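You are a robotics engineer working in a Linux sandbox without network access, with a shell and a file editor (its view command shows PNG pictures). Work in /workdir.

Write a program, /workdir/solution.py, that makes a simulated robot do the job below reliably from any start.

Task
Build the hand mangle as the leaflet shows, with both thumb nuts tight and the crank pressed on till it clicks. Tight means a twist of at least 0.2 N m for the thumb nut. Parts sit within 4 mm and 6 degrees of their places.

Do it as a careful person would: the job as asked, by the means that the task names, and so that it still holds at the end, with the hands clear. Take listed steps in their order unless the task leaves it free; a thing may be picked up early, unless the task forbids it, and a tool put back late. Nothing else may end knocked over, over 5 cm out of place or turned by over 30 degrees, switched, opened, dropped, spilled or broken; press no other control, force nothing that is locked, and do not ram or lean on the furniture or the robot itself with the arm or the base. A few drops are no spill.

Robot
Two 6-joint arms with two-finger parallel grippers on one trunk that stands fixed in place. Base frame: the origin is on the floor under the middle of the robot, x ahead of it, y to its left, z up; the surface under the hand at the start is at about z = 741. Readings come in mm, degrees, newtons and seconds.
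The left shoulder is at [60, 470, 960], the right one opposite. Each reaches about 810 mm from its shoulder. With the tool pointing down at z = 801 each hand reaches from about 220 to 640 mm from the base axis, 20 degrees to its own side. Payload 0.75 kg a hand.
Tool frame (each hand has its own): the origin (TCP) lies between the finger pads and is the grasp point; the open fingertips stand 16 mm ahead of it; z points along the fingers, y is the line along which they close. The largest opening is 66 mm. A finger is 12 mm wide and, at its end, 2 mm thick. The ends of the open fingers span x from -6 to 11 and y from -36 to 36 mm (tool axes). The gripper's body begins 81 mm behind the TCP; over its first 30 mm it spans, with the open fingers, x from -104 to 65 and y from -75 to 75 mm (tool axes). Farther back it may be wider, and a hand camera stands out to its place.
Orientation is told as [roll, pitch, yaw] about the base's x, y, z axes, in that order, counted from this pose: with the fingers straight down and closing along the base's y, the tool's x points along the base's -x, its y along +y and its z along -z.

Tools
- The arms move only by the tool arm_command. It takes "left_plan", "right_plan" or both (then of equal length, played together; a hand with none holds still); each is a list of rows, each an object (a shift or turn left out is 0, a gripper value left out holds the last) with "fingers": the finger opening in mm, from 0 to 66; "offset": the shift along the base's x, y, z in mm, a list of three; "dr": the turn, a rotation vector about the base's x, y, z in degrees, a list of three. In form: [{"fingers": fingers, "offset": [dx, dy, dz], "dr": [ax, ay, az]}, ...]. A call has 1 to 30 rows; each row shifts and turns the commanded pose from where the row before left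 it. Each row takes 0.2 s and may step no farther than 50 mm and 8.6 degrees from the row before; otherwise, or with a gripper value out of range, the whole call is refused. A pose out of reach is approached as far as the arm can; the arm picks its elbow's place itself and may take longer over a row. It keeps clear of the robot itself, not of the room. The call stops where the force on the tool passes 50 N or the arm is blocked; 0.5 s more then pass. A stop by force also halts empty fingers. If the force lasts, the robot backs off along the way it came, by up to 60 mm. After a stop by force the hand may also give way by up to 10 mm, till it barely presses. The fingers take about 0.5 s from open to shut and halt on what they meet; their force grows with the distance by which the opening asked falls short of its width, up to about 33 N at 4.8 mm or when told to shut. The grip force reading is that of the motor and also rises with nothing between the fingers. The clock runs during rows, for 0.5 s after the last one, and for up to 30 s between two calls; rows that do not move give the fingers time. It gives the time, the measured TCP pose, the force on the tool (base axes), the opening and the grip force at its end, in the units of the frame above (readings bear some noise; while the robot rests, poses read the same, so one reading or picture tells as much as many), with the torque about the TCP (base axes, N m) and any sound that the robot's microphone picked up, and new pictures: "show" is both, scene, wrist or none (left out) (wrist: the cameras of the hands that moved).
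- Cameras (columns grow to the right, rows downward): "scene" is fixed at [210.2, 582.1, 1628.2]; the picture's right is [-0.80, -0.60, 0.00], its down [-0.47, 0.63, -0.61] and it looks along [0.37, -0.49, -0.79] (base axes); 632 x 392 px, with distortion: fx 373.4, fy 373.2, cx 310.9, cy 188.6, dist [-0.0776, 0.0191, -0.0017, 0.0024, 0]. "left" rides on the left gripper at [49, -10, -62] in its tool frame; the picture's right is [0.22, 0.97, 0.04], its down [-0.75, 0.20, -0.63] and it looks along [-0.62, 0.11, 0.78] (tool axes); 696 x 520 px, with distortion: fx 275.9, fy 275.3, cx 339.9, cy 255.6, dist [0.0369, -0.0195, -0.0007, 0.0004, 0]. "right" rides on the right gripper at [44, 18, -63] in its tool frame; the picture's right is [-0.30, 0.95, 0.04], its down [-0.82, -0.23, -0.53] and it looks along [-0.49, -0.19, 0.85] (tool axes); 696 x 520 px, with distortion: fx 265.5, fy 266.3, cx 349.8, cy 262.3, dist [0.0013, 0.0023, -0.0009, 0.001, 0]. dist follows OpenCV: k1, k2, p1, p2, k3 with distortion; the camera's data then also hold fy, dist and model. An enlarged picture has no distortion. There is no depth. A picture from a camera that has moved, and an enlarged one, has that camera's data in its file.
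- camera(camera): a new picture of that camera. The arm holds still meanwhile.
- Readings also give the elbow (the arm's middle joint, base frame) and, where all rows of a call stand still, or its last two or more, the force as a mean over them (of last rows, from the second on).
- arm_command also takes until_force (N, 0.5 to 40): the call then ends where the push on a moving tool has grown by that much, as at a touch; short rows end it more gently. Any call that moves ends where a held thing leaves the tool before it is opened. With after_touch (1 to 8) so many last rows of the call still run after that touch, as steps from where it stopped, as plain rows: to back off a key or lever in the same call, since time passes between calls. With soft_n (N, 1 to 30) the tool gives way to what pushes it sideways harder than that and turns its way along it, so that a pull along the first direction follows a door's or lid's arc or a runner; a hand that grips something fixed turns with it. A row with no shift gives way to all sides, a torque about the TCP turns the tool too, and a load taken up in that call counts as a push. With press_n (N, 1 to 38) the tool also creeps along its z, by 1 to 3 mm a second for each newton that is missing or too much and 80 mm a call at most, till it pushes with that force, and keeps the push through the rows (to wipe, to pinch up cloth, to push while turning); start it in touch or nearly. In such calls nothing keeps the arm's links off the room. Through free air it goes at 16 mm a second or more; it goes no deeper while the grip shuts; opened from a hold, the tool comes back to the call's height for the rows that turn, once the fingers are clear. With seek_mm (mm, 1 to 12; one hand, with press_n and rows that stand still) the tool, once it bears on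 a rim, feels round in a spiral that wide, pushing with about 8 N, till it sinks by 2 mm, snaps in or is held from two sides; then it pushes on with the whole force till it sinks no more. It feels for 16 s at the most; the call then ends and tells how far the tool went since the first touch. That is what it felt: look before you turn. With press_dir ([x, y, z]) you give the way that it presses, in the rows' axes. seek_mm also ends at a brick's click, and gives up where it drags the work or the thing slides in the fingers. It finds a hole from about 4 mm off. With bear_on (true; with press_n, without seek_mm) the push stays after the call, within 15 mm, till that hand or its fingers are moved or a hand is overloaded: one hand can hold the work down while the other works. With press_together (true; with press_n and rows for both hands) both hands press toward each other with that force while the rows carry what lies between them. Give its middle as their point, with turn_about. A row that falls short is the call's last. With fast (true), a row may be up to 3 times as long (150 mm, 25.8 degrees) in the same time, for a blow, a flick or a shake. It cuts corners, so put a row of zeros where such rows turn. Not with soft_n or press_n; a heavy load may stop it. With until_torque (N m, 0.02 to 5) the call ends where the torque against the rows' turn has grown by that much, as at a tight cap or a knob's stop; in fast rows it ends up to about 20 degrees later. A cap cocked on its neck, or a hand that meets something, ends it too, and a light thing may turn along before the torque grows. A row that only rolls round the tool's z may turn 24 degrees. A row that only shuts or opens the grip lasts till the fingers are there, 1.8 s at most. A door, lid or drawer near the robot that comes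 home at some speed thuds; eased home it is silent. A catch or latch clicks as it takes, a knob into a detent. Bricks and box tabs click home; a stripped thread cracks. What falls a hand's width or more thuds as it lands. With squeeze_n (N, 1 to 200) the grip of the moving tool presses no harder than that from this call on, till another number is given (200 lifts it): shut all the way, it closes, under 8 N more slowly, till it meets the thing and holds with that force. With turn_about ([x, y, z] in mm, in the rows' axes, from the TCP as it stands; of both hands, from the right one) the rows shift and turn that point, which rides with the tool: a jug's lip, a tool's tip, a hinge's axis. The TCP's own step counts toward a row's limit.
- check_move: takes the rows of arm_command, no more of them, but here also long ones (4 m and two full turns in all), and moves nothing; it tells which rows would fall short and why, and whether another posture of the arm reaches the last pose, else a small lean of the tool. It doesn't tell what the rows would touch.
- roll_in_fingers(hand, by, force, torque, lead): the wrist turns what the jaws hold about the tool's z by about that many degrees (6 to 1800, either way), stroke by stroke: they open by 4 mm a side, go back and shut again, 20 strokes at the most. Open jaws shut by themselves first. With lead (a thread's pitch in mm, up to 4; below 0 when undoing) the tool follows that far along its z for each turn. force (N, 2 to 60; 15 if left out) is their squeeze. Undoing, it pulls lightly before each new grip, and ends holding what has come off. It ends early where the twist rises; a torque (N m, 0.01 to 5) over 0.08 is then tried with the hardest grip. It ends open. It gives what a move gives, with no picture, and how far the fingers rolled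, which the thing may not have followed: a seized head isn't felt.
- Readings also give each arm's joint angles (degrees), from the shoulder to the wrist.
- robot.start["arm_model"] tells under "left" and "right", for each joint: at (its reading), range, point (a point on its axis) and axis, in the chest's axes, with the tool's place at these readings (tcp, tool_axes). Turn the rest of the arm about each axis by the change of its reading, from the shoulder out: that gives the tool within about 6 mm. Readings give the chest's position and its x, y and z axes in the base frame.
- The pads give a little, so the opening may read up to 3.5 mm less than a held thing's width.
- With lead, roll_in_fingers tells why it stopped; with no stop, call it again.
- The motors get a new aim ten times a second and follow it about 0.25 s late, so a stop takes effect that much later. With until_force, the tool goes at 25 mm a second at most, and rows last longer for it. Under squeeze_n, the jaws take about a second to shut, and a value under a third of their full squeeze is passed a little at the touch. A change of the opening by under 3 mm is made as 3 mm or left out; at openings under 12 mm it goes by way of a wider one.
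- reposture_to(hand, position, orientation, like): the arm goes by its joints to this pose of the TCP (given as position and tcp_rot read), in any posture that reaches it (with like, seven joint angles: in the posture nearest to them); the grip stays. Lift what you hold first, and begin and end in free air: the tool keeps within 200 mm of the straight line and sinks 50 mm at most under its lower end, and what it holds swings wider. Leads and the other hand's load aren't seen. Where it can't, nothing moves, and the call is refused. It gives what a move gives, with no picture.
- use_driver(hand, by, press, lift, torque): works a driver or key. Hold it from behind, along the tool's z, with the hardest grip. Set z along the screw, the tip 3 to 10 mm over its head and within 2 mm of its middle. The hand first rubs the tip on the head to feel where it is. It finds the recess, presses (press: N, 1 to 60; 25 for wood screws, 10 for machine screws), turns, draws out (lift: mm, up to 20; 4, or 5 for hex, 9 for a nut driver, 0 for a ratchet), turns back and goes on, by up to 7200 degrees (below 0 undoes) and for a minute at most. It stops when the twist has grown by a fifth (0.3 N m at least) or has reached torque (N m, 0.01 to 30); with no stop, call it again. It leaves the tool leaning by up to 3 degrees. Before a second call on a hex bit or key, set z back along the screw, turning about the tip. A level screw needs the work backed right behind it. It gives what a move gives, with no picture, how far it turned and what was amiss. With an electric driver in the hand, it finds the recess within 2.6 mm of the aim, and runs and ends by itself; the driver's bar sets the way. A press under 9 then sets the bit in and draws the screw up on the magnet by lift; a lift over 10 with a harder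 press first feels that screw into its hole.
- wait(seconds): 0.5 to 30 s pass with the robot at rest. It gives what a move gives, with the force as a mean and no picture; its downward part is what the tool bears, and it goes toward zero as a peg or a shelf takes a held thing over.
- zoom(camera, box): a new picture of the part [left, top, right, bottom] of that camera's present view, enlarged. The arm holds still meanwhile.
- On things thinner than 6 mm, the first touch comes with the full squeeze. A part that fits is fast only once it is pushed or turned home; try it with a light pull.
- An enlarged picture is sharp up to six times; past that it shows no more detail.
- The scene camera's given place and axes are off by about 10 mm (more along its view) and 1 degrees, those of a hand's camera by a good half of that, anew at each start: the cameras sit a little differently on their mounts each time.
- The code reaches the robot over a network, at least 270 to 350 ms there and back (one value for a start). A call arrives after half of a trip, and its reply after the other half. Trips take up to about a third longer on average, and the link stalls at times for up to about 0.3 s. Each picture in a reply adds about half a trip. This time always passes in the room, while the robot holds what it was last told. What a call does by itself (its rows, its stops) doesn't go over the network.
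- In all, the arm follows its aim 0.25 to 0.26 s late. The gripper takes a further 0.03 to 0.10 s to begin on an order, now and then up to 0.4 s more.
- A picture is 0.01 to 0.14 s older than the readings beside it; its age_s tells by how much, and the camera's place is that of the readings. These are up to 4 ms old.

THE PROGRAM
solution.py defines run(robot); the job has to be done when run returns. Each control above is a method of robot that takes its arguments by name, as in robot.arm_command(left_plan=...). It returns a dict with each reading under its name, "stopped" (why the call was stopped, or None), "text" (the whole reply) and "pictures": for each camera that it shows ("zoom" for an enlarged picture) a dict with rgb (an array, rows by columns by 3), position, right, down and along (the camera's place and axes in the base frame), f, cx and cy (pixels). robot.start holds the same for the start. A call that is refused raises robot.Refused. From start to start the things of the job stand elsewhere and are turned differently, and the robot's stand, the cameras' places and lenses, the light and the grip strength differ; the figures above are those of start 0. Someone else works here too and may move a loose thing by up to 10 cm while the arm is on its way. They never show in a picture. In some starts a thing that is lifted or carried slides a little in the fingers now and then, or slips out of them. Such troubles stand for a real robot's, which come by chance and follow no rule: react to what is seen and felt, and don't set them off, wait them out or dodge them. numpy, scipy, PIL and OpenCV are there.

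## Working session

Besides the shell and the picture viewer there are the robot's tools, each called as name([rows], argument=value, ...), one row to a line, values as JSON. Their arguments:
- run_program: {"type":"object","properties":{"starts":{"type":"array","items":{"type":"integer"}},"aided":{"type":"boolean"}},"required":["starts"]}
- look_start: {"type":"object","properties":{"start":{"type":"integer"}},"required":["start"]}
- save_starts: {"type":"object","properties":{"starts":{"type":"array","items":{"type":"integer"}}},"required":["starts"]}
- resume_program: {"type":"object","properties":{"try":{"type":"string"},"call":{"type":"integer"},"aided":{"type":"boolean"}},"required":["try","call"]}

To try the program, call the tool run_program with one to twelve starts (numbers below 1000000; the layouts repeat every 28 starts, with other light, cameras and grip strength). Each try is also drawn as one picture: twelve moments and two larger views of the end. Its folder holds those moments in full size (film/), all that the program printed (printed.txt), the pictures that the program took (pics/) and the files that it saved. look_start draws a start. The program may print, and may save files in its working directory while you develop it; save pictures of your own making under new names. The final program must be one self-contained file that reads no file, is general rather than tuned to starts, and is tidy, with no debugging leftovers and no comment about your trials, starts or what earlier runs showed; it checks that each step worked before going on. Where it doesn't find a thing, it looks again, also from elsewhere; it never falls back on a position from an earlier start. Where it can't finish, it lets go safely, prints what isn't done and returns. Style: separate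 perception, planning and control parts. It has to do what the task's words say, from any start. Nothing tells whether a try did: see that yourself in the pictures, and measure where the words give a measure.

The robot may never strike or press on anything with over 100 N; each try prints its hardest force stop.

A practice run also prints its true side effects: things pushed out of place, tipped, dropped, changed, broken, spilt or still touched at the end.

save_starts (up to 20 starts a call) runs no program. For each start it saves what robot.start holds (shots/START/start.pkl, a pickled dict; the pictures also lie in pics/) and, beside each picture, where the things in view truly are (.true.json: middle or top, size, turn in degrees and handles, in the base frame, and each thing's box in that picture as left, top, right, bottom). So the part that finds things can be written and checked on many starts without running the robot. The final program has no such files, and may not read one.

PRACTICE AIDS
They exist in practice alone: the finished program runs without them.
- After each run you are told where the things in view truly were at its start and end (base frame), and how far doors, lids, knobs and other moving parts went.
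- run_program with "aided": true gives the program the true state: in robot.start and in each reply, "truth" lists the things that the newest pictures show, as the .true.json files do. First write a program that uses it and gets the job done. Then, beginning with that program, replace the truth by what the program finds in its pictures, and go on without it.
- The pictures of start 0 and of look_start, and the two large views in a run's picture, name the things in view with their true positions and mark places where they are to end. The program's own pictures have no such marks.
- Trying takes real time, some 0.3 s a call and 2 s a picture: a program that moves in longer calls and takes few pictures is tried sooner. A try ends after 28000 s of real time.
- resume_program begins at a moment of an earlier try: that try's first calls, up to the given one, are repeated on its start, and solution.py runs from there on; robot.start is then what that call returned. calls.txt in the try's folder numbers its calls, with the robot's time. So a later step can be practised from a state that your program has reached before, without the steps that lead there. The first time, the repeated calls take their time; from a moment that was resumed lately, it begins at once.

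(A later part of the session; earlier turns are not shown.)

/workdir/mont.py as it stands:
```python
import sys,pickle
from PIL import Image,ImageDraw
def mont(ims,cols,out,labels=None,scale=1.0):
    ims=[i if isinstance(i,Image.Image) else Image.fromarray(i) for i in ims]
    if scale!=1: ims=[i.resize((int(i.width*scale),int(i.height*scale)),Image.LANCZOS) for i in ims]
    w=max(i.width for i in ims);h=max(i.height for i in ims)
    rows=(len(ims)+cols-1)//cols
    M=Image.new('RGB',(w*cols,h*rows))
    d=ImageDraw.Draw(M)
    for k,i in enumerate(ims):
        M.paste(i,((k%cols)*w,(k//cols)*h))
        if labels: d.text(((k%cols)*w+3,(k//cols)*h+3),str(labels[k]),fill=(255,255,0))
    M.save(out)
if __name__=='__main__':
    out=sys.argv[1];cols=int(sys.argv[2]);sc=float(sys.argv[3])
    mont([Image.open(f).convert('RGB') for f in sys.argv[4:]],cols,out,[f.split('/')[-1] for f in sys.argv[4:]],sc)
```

```bash
cd /workdir && cat src/b1_robot.py src/b2_parts.py
```

```text
# =============================================================================
# Model of the robot
# =============================================================================

DOWNWARD = np.diag([-1.0, 1.0, -1.0])
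WIDEST = 66.0
FINGERTIP = 15.5
PAD_MIDDLE = 3.0


def spins(axis, angles):
    """Rotation matrices about the axis numbered 0, 1 or 2, for an array of angles."""
    i, j = (axis + 1) % 3, (axis + 2) % 3
    R = np.zeros(np.shape(angles) + (3, 3))
    R[..., axis, axis] = 1
    R[..., i, i] = R[..., j, j] = np.cos(angles)
    R[..., j, i] = np.sin(angles)
    R[..., i, j] = -R[..., j, i]
    return R


class Linkage:
    """An arm's kinematics, with the elbow up and the wrist bent one way; all methods take arrays of postures."""

    UPPER_ARM = np.array([59.5, 0.0, 300.0])
    FOREARM = 300.0
    HAND = 199.75
    LOW = np.array([-130, -95, 21, -165, 9, -168]) * DEG
    HIGH = np.array([130, 68, 160, 165, 121, 168]) * DEG
    SPARE = np.array([5, 4, 11, 8, 7, 7]) * DEG

    def __init__(self, shoulder):
        self.shoulder = np.asarray(shoulder, float)

    def chain(self, q):
        """The joints' axes, a point on each axis, and the tool's pose."""
        waist = spins(2, q[..., 0])
        elbow = self.shoulder + waist @ spins(1, q[..., 1]) @ self.UPPER_ARM
        forearm = waist @ spins(1, q[..., 1] + q[..., 2]) @ spins(2, q[..., 3])
        wrist = elbow + self.FOREARM * forearm[..., 2]
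        tool = np.zeros(q.shape[:-1] + (4, 4))
        tool[..., :3, :3] = forearm @ spins(1, q[..., 4]) @ spins(2, q[..., 5])
        tool[..., :3, 3] = wrist + self.HAND * tool[..., :3, 2]
        tool[..., 3, 3] = 1
        shoulder = np.broadcast_to(self.shoulder, elbow.shape)
        axes = [waist[..., 2], waist[..., 1], waist[..., 1], forearm[..., 2], forearm[..., 1], tool[..., :3, 2]]
        return np.stack(axes, -2), np.stack([shoulder, shoulder, elbow, wrist, wrist, wrist], -2), tool

    def tool(self, q):
        return self.chain(q)[2]

    def jacobian(self, q, pivot):
        axes, points, _ = self.chain(q)
        return np.c_[np.cross(axes, pivot - points), axes].T

    def joints(self, tool):
        """The posture for a tool pose; out of reach the elbow comes out straight, which is beyond its limit."""
        wrist = tool[..., :3, 3] - self.HAND * tool[..., :3, 2] - self.shoulder
        upper, crook = norm(self.UPPER_ARM), np.arctan2(self.UPPER_ARM[0], self.UPPER_ARM[2])
        cosine = ((wrist ** 2).sum(-1) - upper ** 2 - self.FOREARM ** 2) / (2 * upper * self.FOREARM)
        bend = np.arccos(np.clip(cosine, -1, 1))
        waist = np.arctan2(wrist[..., 1], wrist[..., 0])
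        lean = (np.arctan2(norm(wrist[..., :2], axis=-1), wrist[..., 2])
                - np.arctan2(self.FOREARM * np.sin(bend), upper + self.FOREARM * np.cos(bend)))
        R = spins(1, -lean - bend) @ spins(2, -waist) @ tool[..., :3, :3]
        return np.stack([waist, lean - crook, bend + crook, np.arctan2(R[..., 1, 2], R[..., 0, 2]),
                         np.arccos(np.clip(R[..., 2, 2], -1, 1)), np.arctan2(R[..., 2, 1], -R[..., 2, 0])], -1)

    @classmethod
    def slack(cls, q):
        """Above 0 a posture can be taken; above 1 it leaves room for corrections."""
        return (np.minimum(q - cls.LOW, cls.HIGH - q) / cls.SPARE).min(-1)


class Gripper:
    """The hand's bulk in its tool frame: balls for clearance, solids for what it hides from a camera."""

    def __init__(self, camera):
        self.lens = camera[:3, 3]
        eye = self.lens - 9 * camera[:3, 2]
        body = [(*eye, 17), (eye[0] + 2, 0.7 * eye[1], -88, 14), (35, 0.3 * eye[1], -95, 15)]
        body += [(x, y, -93, 15) for y in np.arange(-63, 64, 18) for x in np.array([-1, 1]) * (19 - abs(y) / 4.2)]
        body += [(x, y, -118, 22) for x in (-40, -65, -90) for y in (-8, 8)]
        body += [(0, 0, z, 34) for z in range(-125, -216, -30)]
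        self.body = np.array(body, float)
        finger = []
        for depth in (1.2, 4.5, 8.5, 13, 19, 26, 35, 46, 59, 73, 87):
            low, high, inner, outer = self._section(depth)
            radius = (outer - inner) / 2
            count = int(np.ceil((high - low - 2 * radius) / max(1.3 * radius, 3.5))) + 1
            finger += [(x, inner + radius, FINGERTIP - depth, radius)
                       for x in np.linspace(low + 0.8 * radius, high - 0.8 * radius, count)]
        self.finger = np.array(finger)

    @staticmethod
    def _section(depth):
        """A finger's extent in x, and its inner and outer face, at some depth behind its tip."""
        depth = min(depth, 70)
        return -2.5 - 0.31 * depth, 9 + 0.33 * depth, 0.05 * depth, 2.2 + 0.36 * depth

    def balls(self, opening):
        """Rows of centre and radius; the fingers' come first."""
        finger = self.finger + (0, opening / 2, 0, 0)
        return np.r_[finger, finger * (1, -1, 1, 1), self.body]

    def fingers(self, opening, margin):
        solids = []
        for side in (-1, 1):
            points = []
            for depth in (-margin, 70, 97):
                low, high, inner, outer = self._section(depth)
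                points += [(x, side * (y + opening / 2), FINGERTIP - depth)
                           for x in (low - margin, high + margin) for y in (inner - margin / 2, outer + margin)]
            solids.append(Solid(points))
        return solids

    def solids(self, opening):
        boxes = [((-30, -77, -106), (30, 77, -80)), ((-110, -25, -138), (0, 25, -98)),
                 ((-35, -35, -230), (35, 35, -100)), (self.lens - (12, 18, 36), self.lens + (24, 18, 8))]
        return self.fingers(opening, 2.0) + [Solid(corners(*box)) for box in boxes]


def leaning(x, y, z, bearing, tilt, roll=0):
    """A tool pose with the fingers tilted from straight down toward a bearing (degrees)."""
    return shift(x, y, z) @ turn(Z, bearing * DEG) @ turn(Y, -tilt * DEG) @ pose(rotation=DOWNWARD) @ turn(Z, roll * DEG)
# =============================================================================
# Model of the mangle
#
# The base's frame has x to the right and y to the back, as seen from the feed
# side, and its origin in the middle of its underside.
# =============================================================================

POST_X, POST_Y, AXLE_Y = 117.0, 33.0, 5.0


def base_shape():
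    shape = Shape().block((-149.5, -64.5, 1), (149.5, 64.5, 11.5))
    for side in (-1, 1):
        shape.rod((-146, side * 62.5, 9.5), (146, side * 62.5, 9.5), 2.5, sides=0.6, ends=(0, 0), solid=False)
        shape.rod((side * 147.5, -61, 9.5), (side * 147.5, 61, 9.5), 2.5, sides=0.6, ends=(0, 0), solid=False)
        pedestal, pillar, rib = side * POST_X, side * 55, AXLE_Y + side * 31.5
        shape.box((pedestal - 16.85, -14.8, 12), (pedestal + 16.85, 52.7, 44))
        shape.rectangle((pedestal, POST_Y, 44), 7.3, 7.3, 2)
        shape.block((pillar - 7.5, -58.3, 12), (pillar + 7.5, -41.7, 84))
        for x, y in itertools.product((pillar - 6, pillar + 6), (-56.8, -43.2)):
            shape.rod((x, y, 14), (x, y, 82), 2, sides=0.5, ends=(0, 0), solid=False)
        shape.rod((pillar, -50, 84), (pillar, -50, 95), 4, ends=(0.5, 0)).circle((pillar, -50, 97), Z, 2.8, 2)
        shape.box((side * 78.5 - 1.5, -14, 12), (side * 78.5 + 1.5, 26, 17), 0.4, 0, 0.4)
        shape.box((-30, rib - 1.5, 12), (30, rib + 1.5, 17), 0.4, 0, 0.4)
    return shape


def pan_shape():
    def rim(half_x, half_y, radius, z):
        return [(sx * (half_x - radius) + radius * np.cos(angle), sy * (half_y - radius) + radius * np.sin(angle), z)
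                for k, (sx, sy) in enumerate([(1, 1), (-1, 1), (-1, -1), (1, -1)])
                for angle in (k + np.arange(4) / 3) * np.pi / 2]

    shape = Shape().path(rim(75, 28, 4, 19.5), closed=True).path(rim(73.7, 26.7, 2.7, 19.5), 0.5, closed=True)
    shape.path(rim(74.5, 27.5, 4, 1), closed=True).block((-73, -26, 0), (73, 26, 1.5))
    for side in (-1, 1):
        shape.block((-72, side * 27 - 0.8, 1), (72, side * 27 + 0.8, 19))
        shape.block((side * 74 - 0.8, -25, 1), (side * 74 + 0.8, 25, 19))
    return shape


def post_shape():
    shape = Shape().box((-7, -7, 1.5), (7, 7, 171.5)).rectangle((0, 0, 0), 5.2, 5.2, 0.5).rectangle((0, 0, 175), 5, 5, 0.5)
    return shape.block((-5.2, -5.2, 0), (5.2, 5.2, 175)).rod((0, 0, 175), (0, 0, 195), 3.7, ends=(0, 1))


def bearing_shape(height, grooves):
    """The origin is under the square hole; grooves names the faces that have one by their heights."""
    shape, groove, radius = Shape(), AXLE_Y - POST_Y, 6.35
    shape.block((-15, -46, 0), (15, groove - radius, height)).block((-15, groove + radius, 0), (15, 18, height))
    shape.block((-15, -46, radius * (0 in grooves)), (15, 18, height - radius * (height in grooves)))
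    for z, inward in ((0, 1), (height, -1)):
        shape.rectangle((0, 0, z), 7.75, 7.75, 2)
        spans = [(-46, groove - radius), (groove + radius, 18)] if z in grooves else [(-46, 18)]
        for near, far in spans:
            shape.rectangle((0, (near + far) / 2, z), 15, (far - near) / 2)
        for x in (-15, 15):
            arc = [(x, groove + radius * np.cos(a), z + inward * radius * np.sin(a)) for a in np.linspace(0, np.pi, 9)]
            shape.path(arc, z in grooves)
    for x, y in itertools.product((-15, 15), (-46, 18)):
        shape.path([(x, y, 0), (x, y, height)])
    return shape


def roller_shape(right_end):
    shape = Shape().rod((-84.5, 0, 0), (84.5, 0, 0), 22)
    for side, end in ((-1, 134), (1, right_end)):
        shape.rod((side * 84.5, 0, 0), (side * 100, 0, 0), 9)
        shape.rod((side * 100, 0, 0), (side * (end - 1), 0, 0), 6, sides=1.5, ends=(0.5, 1.5))
    return shape


def spring_shape():
    shape = Shape().rod((0, 0, 1), (0, 0, 27), 14, sides=0.7)
    return shape.circle((0, 0, 27.5), Z, 11.5).circle((0, 0, 0.5), Z, 11.5).block((-1, -1, 0), (1, 1, 28))


def bar_shape():
    shape = Shape().box((-135, -14, 0), (135, 14, 14))
    for x, z in itertools.product((-POST_X, POST_X), (0, 14)):
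        shape.rectangle((x, 0, z), 8, 8, 2)
    return shape


def shelf_shape():
    shape = Shape().box((-70, -24, 0), (70, 24, 15))
    for x, z in itertools.product((-55, 55), (0, 15)):
        shape.circle((x, 0, z), Z, 4.85, 2)
    return shape


def washer_shape():
    shape = Shape().rod((0, 0, 0.5), (0, 0, 3.5), 13).block((-1, -1, 0), (1, 1, 4))
    return shape.circle((0, 0, 3.7), Z, 4.7).circle((0, 0, 0.3), Z, 4.7)


def nut_shape():
    shape = Shape().rod((0, 0, 5), (0, 0, 17.5), 13, ends=(0.7, 1)).rod((0, 0, 0), (0, 0, 5), 9, ends=(0.7, 0))
    return shape.circle((0, 0, 18), Z, 4.6, 1.5).circle((0, 0, 0), Z, 4.6, 1.5)


def crank_shape():
    """The origin is in the mouth of the socket, x runs along the hub, and the arm hangs down."""
    shape = Shape().rod((0, 0, 0), (21.7, 0, 0), 12).box((14.7, -6.6, -65), (21.2, 6.6, -10), top=0)
    shape.rod((21.2, 0, -57.5), (50, 0, -57.5), 7, 9.7, ends=(1, 0))
    return shape.rod((50, 0, -57.5), (66.2, 0, -57.5), 9.7, 7.2, ends=(0, 1))
```

```bash
cd /workdir && cat src/c_vision.py
```

```text
# =============================================================================
# Perception: fitting shapes to the edges in pictures
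# =============================================================================

class Picture:
    """A picture without distortion, and the pose of the camera that took it."""

    BINS = 8
    DARK = 24

    def __init__(self, data, camera, screens=()):
        self.focal = np.array([data['f'], data.get('fy', data['f'])], float)
        self.centre = np.array([data['cx'], data['cy']], float)
        self.rgb = np.ascontiguousarray(data['rgb'])
        self.size = np.array(self.rgb.shape[1::-1])
        self.lens = np.c_[np.diag(np.r_[self.focal, 0])[:, :2], np.r_[self.centre, 1]]
        self.border = 3
        if np.any(data.get('dist', 0)):
            distortion = np.array(data['dist'], float)
            maps = cv2.initUndistortRectifyMap(self.lens, distortion, None, self.lens, tuple(self.size), cv2.CV_32FC1)
            self.rgb = cv2.remap(self.rgb, *maps, cv2.INTER_CUBIC, borderMode=cv2.BORDER_REPLICATE)
            self.border = 10
        self.camera = camera
        self.screens = list(screens)
        self._responses = {}

    @property
    def eye(self):
        return self.camera[:3, 3]

    def local(self, points):
        return (np.asarray(points, float) - self.eye) @ self.camera[:3, :3]

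    def pixels(self, points):
        local = self.local(points)
        return local[..., :2] / np.maximum(local[..., 2:], 1.0) * self.focal + self.centre

    def scale(self, point):
        """Pixels per mm at a point."""
        return self.focal[0] / max(self.local(point)[2], 20.0)

    def rays(self, pixels):
        plane = (np.asarray(pixels, float) - self.centre) / self.focal
        return np.concatenate([plane, np.ones_like(plane[..., :1])], -1) @ self.camera[:3, :3].T

    def on_level(self, pixels, z):
        rays = self.rays(pixels)
        return self.eye + rays * (z - self.eye[2]) / np.minimum(rays[..., 2:], -1e-3)

    def shows(self, points, screens=()):
        """Which points lie in the picture, behind neither the given solids nor the camera's own hand."""
        points = np.asarray(points, float)
        pixels = self.pixels(points)
        seen = (self.local(points)[:, 2] > 10) & np.all((pixels > self.border) & (pixels < self.size - self.border), 1)
        for solid in screens:
            seen[seen] = ~solid.hides(points[seen], self.eye, -0.25)
        local = self.local(points)
        for solid in self.screens:
            seen[seen] = ~solid.hides(local[seen], np.zeros(3), 0.0)
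        return seen

    def sample(self, image, pixels):
        pixels = np.asarray(pixels, np.float32)
        flat = pixels.reshape(-1, 2)
        padded = np.pad(flat, ((0, -len(flat) % 512 or 512), (0, 0))).reshape(-1, 512, 2)
        values = cv2.remap(image, padded, None, cv2.INTER_LINEAR, borderMode=cv2.BORDER_REPLICATE)
        return values.reshape(-1, *image.shape[2:])[:len(flat)].reshape(*pixels.shape[:-1], *image.shape[2:])

    @cached_property
    def smooth(self):
        return cv2.GaussianBlur(self.rgb.astype(np.float32), (0, 0), 0.7)

    @cached_property
    def _gradient(self):
        smooth = cv2.GaussianBlur(np.log(self.smooth + self.DARK), (0, 0), 0.7)
        gx, gy = (cv2.Sobel(smooth, cv2.CV_32F, *order, scale=1 / 8) for order in ((1, 0), (0, 1)))
        xx, xy, yy = (cv2.GaussianBlur((a * b).sum(2), (0, 0), 0.8) for a, b in ((gx, gx), (gx, gy), (gy, gy)))
        return np.sqrt(np.hypot(xx - yy, 2 * xy)), 0.5 * np.arctan2(2 * xy, xx - yy)

    @cached_property
    def faint(self):
        """The gradient at which an edge counts half."""
        return max(0.025, 4.0 * float(np.percentile(self._gradient[0][::3, ::3], 35)))

    @property
    def edges(self):
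        """For each pixel, how clear an edge it is (0 to 1), and the direction of that edge's normal."""
        strength, direction = self._gradient
        around = cv2.GaussianBlur(strength, (0, 0), 4.0)
        return strength ** 2 / (strength ** 2 + self.faint ** 2 + (0.8 * around) ** 2), direction

    @property
    def mask(self):
        """1 where the picture shows the room, 0 where it shows the camera's own hand."""
        mask = np.zeros(self.size[::-1], np.uint8)
        mask[self.border:-self.border, self.border:-self.border] = 1
        for solid in self.screens:
            shares = np.linspace(0, 1, 9)[:, None, None, None]
            points = (shares * solid.vertices[:, None] + (1 - shares) * solid.vertices).reshape(-1, 3)
            points = points[points[:, 2] > 3]
            pixels = points[:, :2] / points[:, 2:] * self.focal + self.centre
            cv2.fillConvexPoly(mask, cv2.convexHull(pixels.astype(np.int32)), 0)
        return mask

    def response(self, spread):
        """For each direction of an edge's normal, how strong such an edge is within the spread of each pixel."""
        if spread not in self._responses:
            strength, direction = self.edges
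            disc = cv2.getStructuringElement(cv2.MORPH_ELLIPSE, (spread | 1, spread | 1))
            layers = [strength * np.cos(direction - k * np.pi / self.BINS) ** 8 for k in range(self.BINS)]
            self._responses[spread] = np.stack([cv2.GaussianBlur(cv2.dilate(layer.astype(np.float32), disc), (0, 0), spread / 2)
                                                for layer in layers])
        return self._responses[spread]


class Outline:
    """The edge points of a placed shape that one picture should show."""

    def __init__(self, picture, shape, T, screens=(), most=500):
        self.picture = picture
        rows = shape.edges(apply(inverse(T), picture.eye))
        points, along = apply(T, rows[:, :3]), rows[:, 3:6] @ T[:3, :3].T
        step = picture.pixels(points + along * shape.SPACING) - picture.pixels(points)
        length = np.minimum(norm(step, axis=1), 8.0) * picture.shows(points)
        pitch = max(2.5, length.sum() / (2 * most))
        keep = np.flatnonzero(np.diff(np.floor(np.cumsum(length) / pitch), prepend=0) > 0)
        keep = keep[picture.shows(points[keep], [*shape.placed(T), *screens])]
        self.pitch = pitch
        self.points, self.weights = points[keep], rows[keep, 6]
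        self.tangents = unit(step[keep])
        self.normals = self.tangents[:, ::-1] * (1, -1)
        self.pixels = picture.pixels(self.points)

    def __len__(self):
        return len(self.points)

    def jacobian(self, pivot):
        """How far each edge point moves along its normal, in pixels, for a twist about the pivot."""
        local = self.picture.local(self.points)
        pull = self.normals * self.picture.focal / local[:, 2:]
        pull = np.c_[pull, -(pull * local[:, :2]).sum(1) / local[:, 2]] @ self.picture.camera[:3, :3].T
        return np.c_[pull, np.cross(self.points - pivot, pull)]

    def match(self, twists, pivot, spread):
        """For each twist, the summed edge strength under the moved outline."""
        picture = self.picture
        turns = Rotation.from_rotvec(twists[:, 3:]).as_matrix().astype(np.float32)
        points = (self.points - pivot).astype(np.float32) @ turns.transpose(0, 2, 1) + (pivot + twists[:, None, :3])
        pixels = np.clip(np.rint(picture.pixels(points)).astype(int), 0, picture.size - 1)
        bins = np.rint(np.arctan2(self.normals[:, 1], self.normals[:, 0]) * picture.BINS / np.pi).astype(int) % picture.BINS
        return picture.response(spread)[bins, pixels[..., 1], pixels[..., 0]] @ self.weights

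    def nearby_edges(self, reach):
        """Offsets and strengths of the edges that cross each point's normal within reach pixels."""
        steps = np.arange(-reach - 2, reach + 3)
        lanes = np.linspace(-0.5, 0.5, 3) * min(max(self.pitch, 3.0), 5.0)
        spots = (self.pixels[:, None, None] + self.normals[:, None, None] * steps[:, None, None]
                 + self.tangents[:, None, None] * lanes[:, None])
        profile = self.picture.sample(self.picture.smooth, spots).mean(2)
        change = (profile[:, 2:] - profile[:, :-2]) / 2
        slope = norm(change, axis=2)
        before, here, after = slope[:, :-2], slope[:, 1:-1], slope[:, 2:]
        peak = (here > before) & (here >= after)
        offsets = steps[2:-2] + np.where(peak, 0.5 * (after - before) / np.maximum(2 * here - before - after, 1e-9), 0)
        contrast = norm(change[:, 1:-1] / (profile[:, 2:-2] + self.picture.DARK), axis=2)
        return offsets, peak * contrast ** 2 / (contrast ** 2 + self.picture.faint ** 2)


@dataclass
class Fit:
    """A pose found in pictures, and their evidence on a further twist about the pivot.

    match is the share of the shape's outline that the pictures bear out, count the number of points on it.
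    """
    pose: np.ndarray
    pivot: np.ndarray
    information: np.ndarray
    gradient: np.ndarray = 0.0
    match: float = 1.0
    count: int = 0

    def placed(self, T):
        R = block_diag(T[:3, :3], T[:3, :3])
        return Fit(T @ self.pose, apply(T, self.pivot), R @ self.information @ R.T, R @ self.gradient, self.match, self.count)


def freedom(pivot, shifts=(0, 0, 0), turns=(0, 0, 0), about=None, axes=None):
    """Columns of twists about the pivot, each one standard error large; the turns are about another point if given."""
    axes = np.eye(3) if axes is None else axes[:3, :3]
    lever = np.zeros(3) if about is None else pivot - about
    columns = [np.r_[size * axis, 0, 0, 0] for size, axis in zip(np.broadcast_to(shifts, 3), axes.T)]
    columns += [size * DEG * np.r_[np.cross(axis, lever), axis] for size, axis in zip(np.broadcast_to(turns, 3), axes.T)]
    return np.array(columns).T


def search_pose(pictures, shape, T, pivot, basis, screens=(), keep=3):
    """The few best poses within the basis' freedom, by an annealed random search on blurred edges."""
    outlines = [outline for outline in (Outline(p, shape, T, screens, 160) for p in pictures) if len(outline)]
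    if not outlines:
        return [T]
    rng = np.random.default_rng(0)
    jacobian = np.concatenate([outline.jacobian(pivot) for outline in outlines]) @ basis
    _, gains, directions = np.linalg.svd(jacobian / np.sqrt(len(jacobian)), full_matrices=False)
    basis = basis @ directions.T
    total = sum(outline.weights.sum() for outline in outlines)
    cloud = rng.normal(size=(2500, len(gains))) * 1.2
    cloud[0] = 0
    for spread in [s for s in (17, 9, 5) if s < gains[0]] + [3, 3, 1]:
        score = sum(outline.match(cloud @ basis.T, pivot, spread) for outline in outlines) / total
        score -= 0.004 * (cloud ** 2).sum(1)
        order = list(np.argsort(-score)[:600])
        leaders = []
        while order and len(leaders) < 24:
            leaders.append(cloud[order[0]])
            apart = norm((cloud[order] - leaders[-1]) * gains, axis=1) > 0.6 * spread + 1
            order = list(np.array(order)[apart])
        steps = np.minimum(0.35 * (spread + 1) / np.maximum(gains, 1e-6), 0.5)
        cloud = np.repeat(leaders, 50, 0)
        cloud = np.r_[leaders, cloud + rng.normal(size=cloud.shape) * steps * rng.uniform(0.3, 1.2, (len(cloud), 1))]
    return [moved(T, basis @ leader, pivot) for leader in leaders[:keep]]


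def refine_pose(pictures, shape, T, expected, pivot, basis, screens=(), reaches=(6, 3)):
    """Robust least squares on the nearest edges, drawn toward the expected pose as the basis allows."""
    state = np.linalg.lstsq(basis, twist_between(expected, T, pivot), rcond=1e-6)[0]
    information, gradient, match, count = np.zeros((6, 6)), np.zeros(6), 0.0, 0
    for reach in reaches:
        T = moved(expected, basis @ state, pivot)
        outlines = [outline for outline in (Outline(p, shape, T, screens) for p in pictures) if len(outline)]
        if not outlines:
            break
        offsets, strengths = (np.concatenate(part) for part in zip(*(o.nearby_edges(reach) for o in outlines)))
        full = np.concatenate([o.jacobian(pivot) for o in outlines])
        weights = np.concatenate([o.weights for o in outlines])
        noise = np.hypot(0.5, 0.12 * norm(full[:, :3], axis=1))
        worth = np.concatenate([np.full(len(o), min(1.0, o.pitch / 25)) for o in outlines]) / noise ** 2
        jacobian, step, count = full @ basis, np.zeros(len(state)), len(full)
        for width in np.geomspace(reach / 2, reach / 4, 7):
            error = offsets - (jacobian @ step)[:, None]
            likely = strengths * np.exp(-0.5 * (error / np.hypot(width, noise)[:, None]) ** 2)
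            best = (np.arange(count), likely.argmax(1))
            trust = likely[best] * weights * worth
            system = jacobian.T @ (jacobian * trust[:, None]) + np.eye(len(state))
            step = np.linalg.solve(system, jacobian.T @ (trust * offsets[best]) - state)
        state = state + step
        information = full.T @ (full * trust[:, None])
        gradient = full.T @ (trust * (offsets[best] - jacobian @ step))
        match = likely[best] @ weights / weights.sum()
    return Fit(moved(expected, basis @ state, pivot), pivot, information, gradient, match, count)


def fit_pose(pictures, shape, expected, pivot, basis, screens=()):
    """The best fit of a shape near its expected pose."""
    starts = search_pose(pictures, shape, expected, pivot, basis, screens)
    fits = [refine_pose(pictures, shape, T, expected, pivot, basis, screens) for T in starts]
    return max(fits, key=lambda fit: fit.match)
```

```bash
cd /workdir && cat src/d_estimate.py src/e_detect.py src/g1_servo.py dev/lib.py
```

```text
# =============================================================================
# Perception: one joint estimate of the arms, the cameras and the things
# =============================================================================

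def twist_map(T, pivot):
    """The matrix that turns a twist in a pose's own axes into one about the pivot."""
    R = T[:3, :3]
    return np.block([[R, np.cross(R.T, pivot - T[:3, 3]).T], [np.zeros((3, 3)), R]])


def errors(shifts=0.0, turns=0.0):
    """Six standard errors, from mm and degrees."""
    return np.r_[np.broadcast_to(shifts, 3), DEG * np.broadcast_to(turns, 3)]


class Frame:
    """An uncertain pose, held relative to a parent frame."""

    def __init__(self, parent, local):
        self.parent, self.local = parent, local
        self.index = None

    @property
    def pose(self):
        return self.local if self.parent is None else self.parent.pose @ self.local

    def lever(self, pivot):
        return twist_map(self.pose, pivot)

    def correct(self, error):
        self.local = self.local @ pose(error[:3], rotation_matrix(error[3:]))


class Joints(Frame):
    """The end of an arm, uncertain by the offsets of its joints' readings."""

    def __init__(self, linkage, reading):
        super().__init__(None, None)
        self.linkage, self.reading, self.offsets = linkage, reading, np.zeros(6)

    @property
    def pose(self):
        return self.linkage.tool(self.reading + self.offsets)

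    def lever(self, pivot):
        return self.linkage.jacobian(self.reading + self.offsets, pivot)

    def correct(self, error):
        self.offsets = self.offsets + error


class Estimate:
    """A tree of frames with one covariance: an error-state Kalman filter."""

    def __init__(self):
        self.frames, self.covariance = [], np.zeros((0, 0))

    def add(self, frame, doubt):
        frame.index = slice(6 * len(self.frames), 6 * len(self.frames) + 6)
        self.frames.append(frame)
        self.covariance = block_diag(self.covariance, np.diag(doubt ** 2))
        return frame

    def _lever(self, frame, viewer, pivot):
        """How the state moves a frame against a viewer, as a twist about the pivot."""
        lever = np.zeros((6, len(self.covariance)))
        for sign, link in ((1, frame), (-1, viewer)):
            while link is not None:
                lever[:, link.index] += sign * link.lever(pivot)
                link = link.parent
        return lever

    def freedom(self, frame, viewer, pivot):
        """Columns of twists, each one standard error large, by which a frame may lie off as the viewer sees it."""
        lever = self._lever(frame, viewer, pivot)
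        return np.linalg.cholesky(lever @ self.covariance @ lever.T + np.diag(errors(0.3, 0.2) ** 2))

    def absorb(self, frame, viewer, fit, floor):
        """Takes in a fit of a frame as seen from the viewer; floor is its least error."""
        lever = self._lever(frame, viewer, fit.pivot)
        surprise = fit.information @ twist_between(frame.pose, fit.pose, fit.pivot) + fit.gradient
        spread = lever @ self.covariance @ lever.T + np.diag(floor ** 2)
        gain = self.covariance @ lever.T @ np.linalg.inv(np.eye(6) + fit.information @ spread)
        self.covariance = self.covariance - gain @ fit.information @ lever @ self.covariance
        self.covariance = (self.covariance + self.covariance.T) / 2
        for other, error in zip(self.frames, (gain @ surprise).reshape(-1, 6)):
            other.correct(error)

    def fade(self, frame, keep, doubt):
        """Keeps a share of what is known of a frame's own error, and makes the rest up to the doubt."""
        self.covariance[frame.index] *= keep
        self.covariance[:, frame.index] *= keep
        self.covariance[frame.index, frame.index] += (1 - keep ** 2) * np.diag(doubt ** 2)

    def loosen(self, frame, pivot, basis):
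        """Allows for the frame having moved by these twists about the pivot."""
        own = np.linalg.solve(frame.lever(pivot), basis)
        self.covariance[frame.index, frame.index] += own @ own.T

    def hand_over(self, frame, parent):
        """From now on the frame moves with another parent."""
        T = frame.pose
        change = np.eye(len(self.covariance))
        change[frame.index] = np.linalg.solve(frame.lever(T[:3, 3]), self._lever(frame, parent, T[:3, 3]))
        self.covariance = change @ self.covariance @ change.T
        frame.parent, frame.local = parent, inverse(parent.pose) @ T
# =============================================================================
# Perception: finding things on the table
# =============================================================================

class EdgeField:
    """The edges of several pictures, carried into level slices of the space above a part of the table.

    An edge that really lies in a slice falls on the same cells from every picture, while all others smear out.
    """

    LEVEL = 4.0
    BINS = 12
    UPRIGHT = -1

    def __init__(self, pictures, low, high, table, cell=2.5):
        self.low, self.table, self.cell = np.asarray(low, float), table, cell
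        self.size = np.ceil(np.subtract(high, low) / cell).astype(int)
        self.views = [(picture, self._directions(picture)) for picture in pictures]
        self._slices, self._layers = {}, {}

    def _directions(self, picture):
        """For each pixel: its edge as a level one (two channels) and as an upright one, times its worth, and its worth."""
        strength, direction = picture.edges
        x, y = np.meshgrid(*((np.arange(n, dtype=np.float32) - float(c)) / float(f)
                             for n, c, f in zip(picture.size, picture.centre, picture.focal)))
        R = picture.camera[:3, :3].astype(np.float32)
        cos, sin = np.cos(direction), np.sin(direction)
        nx, ny, nz = cv2.split(cv2.transform(cv2.merge([cos, sin, -cos * x - sin * y]), R))
        length = np.sqrt(1 + x ** 2 + y ** 2)
        steep = np.clip(-(R[2, 0] * x + R[2, 1] * y + R[2, 2]) / length, 0, 0.999)
        sharpness = float(picture.focal[0] / (picture.eye[2] - self.table)) * steep * length
        worth = np.minimum(1.3 * sharpness, 1) ** 2 * steep * picture.mask
        level = nx ** 2 + ny ** 2 + 1e-9
        channels = [(nx ** 2 - ny ** 2) / level, 2 * nx * ny / level, 1 - 2 * nz ** 2 / (level + nz ** 2) / (1 - steep ** 2)]
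        blur = max(0.7, 0.5 * self.cell * float(np.median(sharpness[::8, ::8])))
        gain = np.hypot(1, blur / 1.3)
        image = cv2.merge([channel * strength * worth * float(gain) for channel in channels] + [worth])
        return cv2.GaussianBlur(image, (0, 0), blur)

    def _slice(self, level):
        if level not in self._slices:
            total = np.zeros((self.size[1], self.size[0], 4), np.float32)
            for picture, image in self.views:
                corner = np.r_[self.low, self.table + level * self.LEVEL] - picture.eye
                homography = picture.lens @ picture.camera[:3, :3].T @ np.c_[self.cell * X, self.cell * Y, corner]
                total += cv2.warpPerspective(image, homography, tuple(self.size), flags=cv2.INTER_LINEAR | cv2.WARP_INVERSE_MAP)
            self._slices[level] = total[..., :3] / (total[..., 3:] + 0.05 * total[..., 3].max() + 1e-6)
        return self._slices[level]

    def _layer(self, level, direction):
        if (level, direction) not in self._layers:
            angle = 2 * np.pi * direction / self.BINS
            mix = Z if direction == self.UPRIGHT else np.r_[-np.cos(angle), -np.sin(angle), 0]
            response = cv2.transform(self._slice(level), mix[None])
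            self._layers[level, direction] = (200 * np.clip(response, -0.15, 0.5)).astype(np.int16)
        return self._layers[level, direction]

    @staticmethod
    def _template(shape, rest, most):
        """Points and directions of a resting shape's edges, the denser the more often they are seen from above."""
        rows = shape.edges(apply(inverse(rest), (0, 0, 1e4)))
        points, along = apply(rest, rows[:, :3]), rows[:, 3:6] @ rest[:3, :3].T
        solids = shape.placed(rest)
        eyes = [(250 * np.cos(angle), 250 * np.sin(angle), 500) for angle in (np.arange(8) + 0.5) * np.pi / 4]
        seen = np.mean([~np.any([solid.hides(points, eye, -0.25) for solid in solids], 0) for eye in eyes], 0)
        density = np.cumsum(seen ** 2 * rows[:, 6])
        keep = np.searchsorted(density, (np.arange(most) + 0.5) / most * density[-1])
        return points[keep], along[keep]

    def scan(self, shape, rest, span, heights=(0, 6), count=6):
        """The best places of a resting shape, as pairs of score and pose; span is the turn after which it repeats."""
        points, along = self._template(shape, rest, int(np.clip(2.5 * shape.radius, 60, 160)))
        reach = norm(points[:, :2], axis=1).max()
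        yaws = np.linspace(0, span, int(span * reach / (1.3 * self.cell)) + 1, endpoint=False)
        choices = list(itertools.product(heights, yaws))
        columns, rows = self.size
        best, chosen = np.zeros((rows, columns), np.int16), np.zeros((rows, columns), np.int16)
        for number, (height, yaw) in enumerate(choices):
            cells = np.rint(apply(upright(0, 0, height, yaw), points) / (self.cell, self.cell, self.LEVEL)).astype(int)
            bins = np.rint((np.arctan2(along[:, 1], along[:, 0]) + yaw) * self.BINS / np.pi).astype(int) % self.BINS
            bins[np.abs(along[:, 2]) > 0.7] = self.UPRIGHT
            score = np.zeros_like(best)
            for (i, j, level), direction in zip(cells.tolist(), bins.tolist()):
                score[max(-j, 0):rows - max(j, 0), max(-i, 0):columns - max(i, 0)] += \
                    self._layer(level, direction)[max(j, 0):rows + min(j, 0), max(i, 0):columns + min(i, 0)]
            np.copyto(chosen, number, where=score > best)
            np.maximum(best, score, out=best)
        places = []
        for _ in range(count):
            _, score, _, cell = cv2.minMaxLoc(best)
            height, yaw = choices[chosen[cell[::-1]]]
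            places.append((score / (100 * len(points)), upright(*(self.low + self.cell * np.array(cell)), self.table + height, yaw) @ rest))
            cv2.circle(best, cell, int(12 / self.cell), -1, -1)
        return places
# =============================================================================
# Control: moving the arms
# =============================================================================

class Servo:
    """Learns how far the soft joints trail their command, and commands them so that they end where they should.

    A joint trails by its sag under the arm's and the load's weight, and by its play against the way it last moved.
    A Kalman filter tracks these, and the error of the commanded pose as it is counted here.
    """

    GIVE = np.array([1.3, 0.22, 0.25, 5.5, 1.55, 5.5]) * DEG
    SCATTER = np.array([0.07, 0.1, 0.1, 0.07, 0.07, 0.07]) * DEG

    def __init__(self, linkage, q):
        self.linkage = linkage
        sag, play = [0, 0.16, 0.16, 0.75, 0.45, 2.0], [0.13, 0.56, 0.4, 0.16, 0.18, 0.14]
        self.state = np.r_[np.zeros(6), sag, play, 0] * DEG
        self.covariance = np.diag((0.25 * self.state) ** 2)
        self.heading = np.zeros(6)
        self.command = None
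        self.restart(q)

    def _terms(self, q):
        """The matrix that turns the state into each joint's lag."""
        axes, points, tool = self.linkage.chain(q)
        weights = [(0.8, (points[1] + points[2]) / 2, 2), (0.7, 0.4 * points[2] + 0.6 * points[3], 3),
                   (0.7, apply(tool, (-10, 0, -115)), 6), (1.0, tool[:3, 3], 6)]
        *own, load = [-9.81e-3 * mass * np.cross(axes, centre - points)[:, 2] * (np.arange(6) < bearers)
                      for mass, centre, bearers in weights]
        friction = np.r_[1, 0.5 + 0.115 * abs(sum(own)[1]), 1, 1, 1, 1]
        return np.c_[np.zeros((6, 6)), np.diag(sum(own)), -np.diag(friction * self.heading), self.GIVE * load]

    def _forget(self, index, errors):
        self.covariance[index, :] = self.covariance[:, index] = 0
        self.covariance[index, index] = np.square(errors)

    def restart(self, q):
        """Works the commanded pose out anew from a posture in free air."""
        self.rebase(self.linkage.tool(q - self._terms(q) @ self.state))

    def rebase(self, command):
        """Takes a guess at the commanded pose, after a call that has changed it by itself."""
        self.command = command
        self._forget(np.arange(6), np.repeat([5.0, 0.8 * DEG], 3))

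    def carry(self, mass):
        self.state[-1] = mass
        self._forget([-1], 0.5 * mass)

    @property
    def aim(self):
        """The posture in which the arm would rest in free air."""
        q = self.linkage.joints(self.command)
        return q + self._terms(q + self._terms(q) @ self.state) @ self.state

    def rows(self, postures):
        """The rows of an arm command that lead from the aim through these postures."""
        rows, before = [], self.aim
        for q in postures:
            self.heading = np.clip(self.heading + (q - before) / (0.04 * DEG), -1, 1)
            command = self.linkage.tool(q - self._terms(q) @ self.state)
            step = twist_between(self.command, command, self.command[:3, 3])
            pieces = int(max(norm(step[:3]) / 49.5, norm(step[3:]) / (8.5 * DEG))) + 1
            rows += pieces * [{'offset': (step[:3] / pieces).tolist(), 'dr': (step[3:] / pieces / DEG).tolist()}]
            self.covariance[:3, :3] += np.eye(3) * (0.12 / len(postures) + 0.012 + 0.002 * norm(step[:3]))
            self.command, before = command, q
        return rows

    def learn(self, q):
        """Takes in the posture at which a move through free air has ended."""
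        to_joints = np.linalg.solve(self.linkage.jacobian(q, self.command[:3, 3]),
                                    block_diag(np.eye(3), self.command[:3, :3]))
        terms = np.c_[to_joints, self._terms(q)[:, 6:]]
        shake = 0.11 * DEG * to_joints[:, 3:]
        spread = terms @ self.covariance @ terms.T + np.diag(self.SCATTER ** 2) + shake @ shake.T
        gain = np.linalg.solve(spread, terms @ self.covariance).T
        self.state += gain @ wrap(q - self.aim)
        self.covariance -= gain @ spread @ gain.T
        self.command = shift(*self.state[:3]) @ self.command @ pose(rotation=rotation_matrix(self.state[3:6]))
        self.state[:6] = 0
import glob,pickle,sys,os,time
sys.path.insert(0,'/workdir')
def _load():
    for f in sorted(glob.glob('/workdir/src/*.py')):
        exec(compile(open(f).read(),f,'exec'),globals())
_load()
from mont import mont
np.set_printoptions(precision=2,suppress=True,linewidth=170)
def campose(c):
    A=np.array([c['right'],c['down'],c['along']],float).T
    u,_,v=np.linalg.svd(A)
    return pose(c['position'],u@v)
def draw(pic,items,scale=1,screens=()):
    im=pic.rgb.copy()
    if scale!=1: im=cv2.resize(im,None,fx=scale,fy=scale,interpolation=cv2.INTER_CUBIC)
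    for it in items:
        sh,T=it[:2];col=it[2] if len(it)>2 else (0,255,255)
        o=Outline(pic,sh,T,screens,900)
        for u in (o.pixels+.5)*scale-.5:
            x,y=int(round(u[0])),int(round(u[1]))
            if 0<=y<im.shape[0] and 0<=x<im.shape[1]: im[y,x]=col
    return im
def fit_params(make,g,obs,free,iters=4,reach=5,verbose=True):
    """obs: list of [pictures, T, screens]; joint pose+parameter fit. make(g)->Shape"""
    for it in range(iters):
        sh=make(g);H=np.eye(len(free))*0.3;b=np.zeros(len(free))
        alt=[]
        for k in free:
            g2=dict(g);g2[k]+=0.01;alt.append(make(g2))
        for o in obs:
            pics,T,scr=o;pv=apply(T,sh.middle)
            f=refine_pose(pics,sh,T,T,pv,freedom(pv,3,2),scr,reaches=(reach,));T=o[1]=f.pose
            Js=[];rs=[];ws=[]
            for p in pics:
                ol=Outline(p,sh,T,scr,900)
                if len(ol)==0: continue
                eye=apply(inverse(T),p.eye);E=sh.edges(eye)
                from scipy.spatial import cKDTree
                idx=cKDTree(E[:,:3]).query(apply(inverse(T),ol.points))[1]
                J=ol.jacobian(pv);cols=[]
                for a in alt:
                    E2=a.edges(eye)
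                    d=(E2[idx,:3]-E[idx,:3]) if len(E2)==len(E) else E2[cKDTree(E2[:,:3]).query(E[idx,:3])[1],:3]-E[idx,:3]
                    cols.append((J[:,:3]*(d@T[:3,:3].T)).sum(1)/0.01)
                off,st=ol.nearby_edges(reach);L=st*np.exp(-.5*(off/(reach/2.5))**2);k=(np.arange(len(ol)),L.argmax(1))
                Js.append(np.c_[J,np.array(cols).T]);rs.append(off[k]);ws.append(L[k]*ol.weights/np.hypot(.5,.12*norm(J[:,:3],axis=1))**2*.2)
            if not Js: continue
            J=np.concatenate(Js);r=np.concatenate(rs);w=np.concatenate(ws)
            A=J.T@(J*w[:,None]);v=J.T@(w*r);A[:6,:6]+=np.diag([.01]*3+[100]*3)
            Ai=np.linalg.inv(A[:6,:6]);H+=A[6:,6:]-A[6:,:6]@Ai@A[:6,6:];b+=v[6:]-A[6:,:6]@Ai@v[:6]
        d=np.linalg.solve(H,b)
        for k,x in zip(free,d): g[k]+=1.3*x
    if verbose: print({k:(round(float(g[k]),2),round(float(s),2)) for k,s in zip(free,np.sqrt(np.diag(np.linalg.inv(H))))})
    return g
import mini
def FK(h,q): p,R=mini.fk(h,q);return pose(p,R)
_s0=pickle.load(open('/workdir/shots/0/start.pkl','rb'))
M0={h:inverse(pose(_s0[h+'_position'],mini.rpy2R(_s0[h+'_tcp_rot'])))@campose(_s0['pictures'][h]) for h in('left','right')}
def truecam0(h,c):
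    T=campose(c)@inverse(M0[h]);q=mini.ik(h,T[:3,3],T[:3,:3])
    return FK(h,q+mini.OFF[h])@M0[h]@shift(-1.3,-2,-3)
def unjpg(c):
    c=dict(c);c['rgb']=cv2.imdecode(c['jpg'],1)[...,::-1].copy();return c
def survey_data(k): return pickle.load(open(sorted(glob.glob(f'/workdir/runs/01[5-7]_start{k}/data.pkl'))[-1],'rb'))
```

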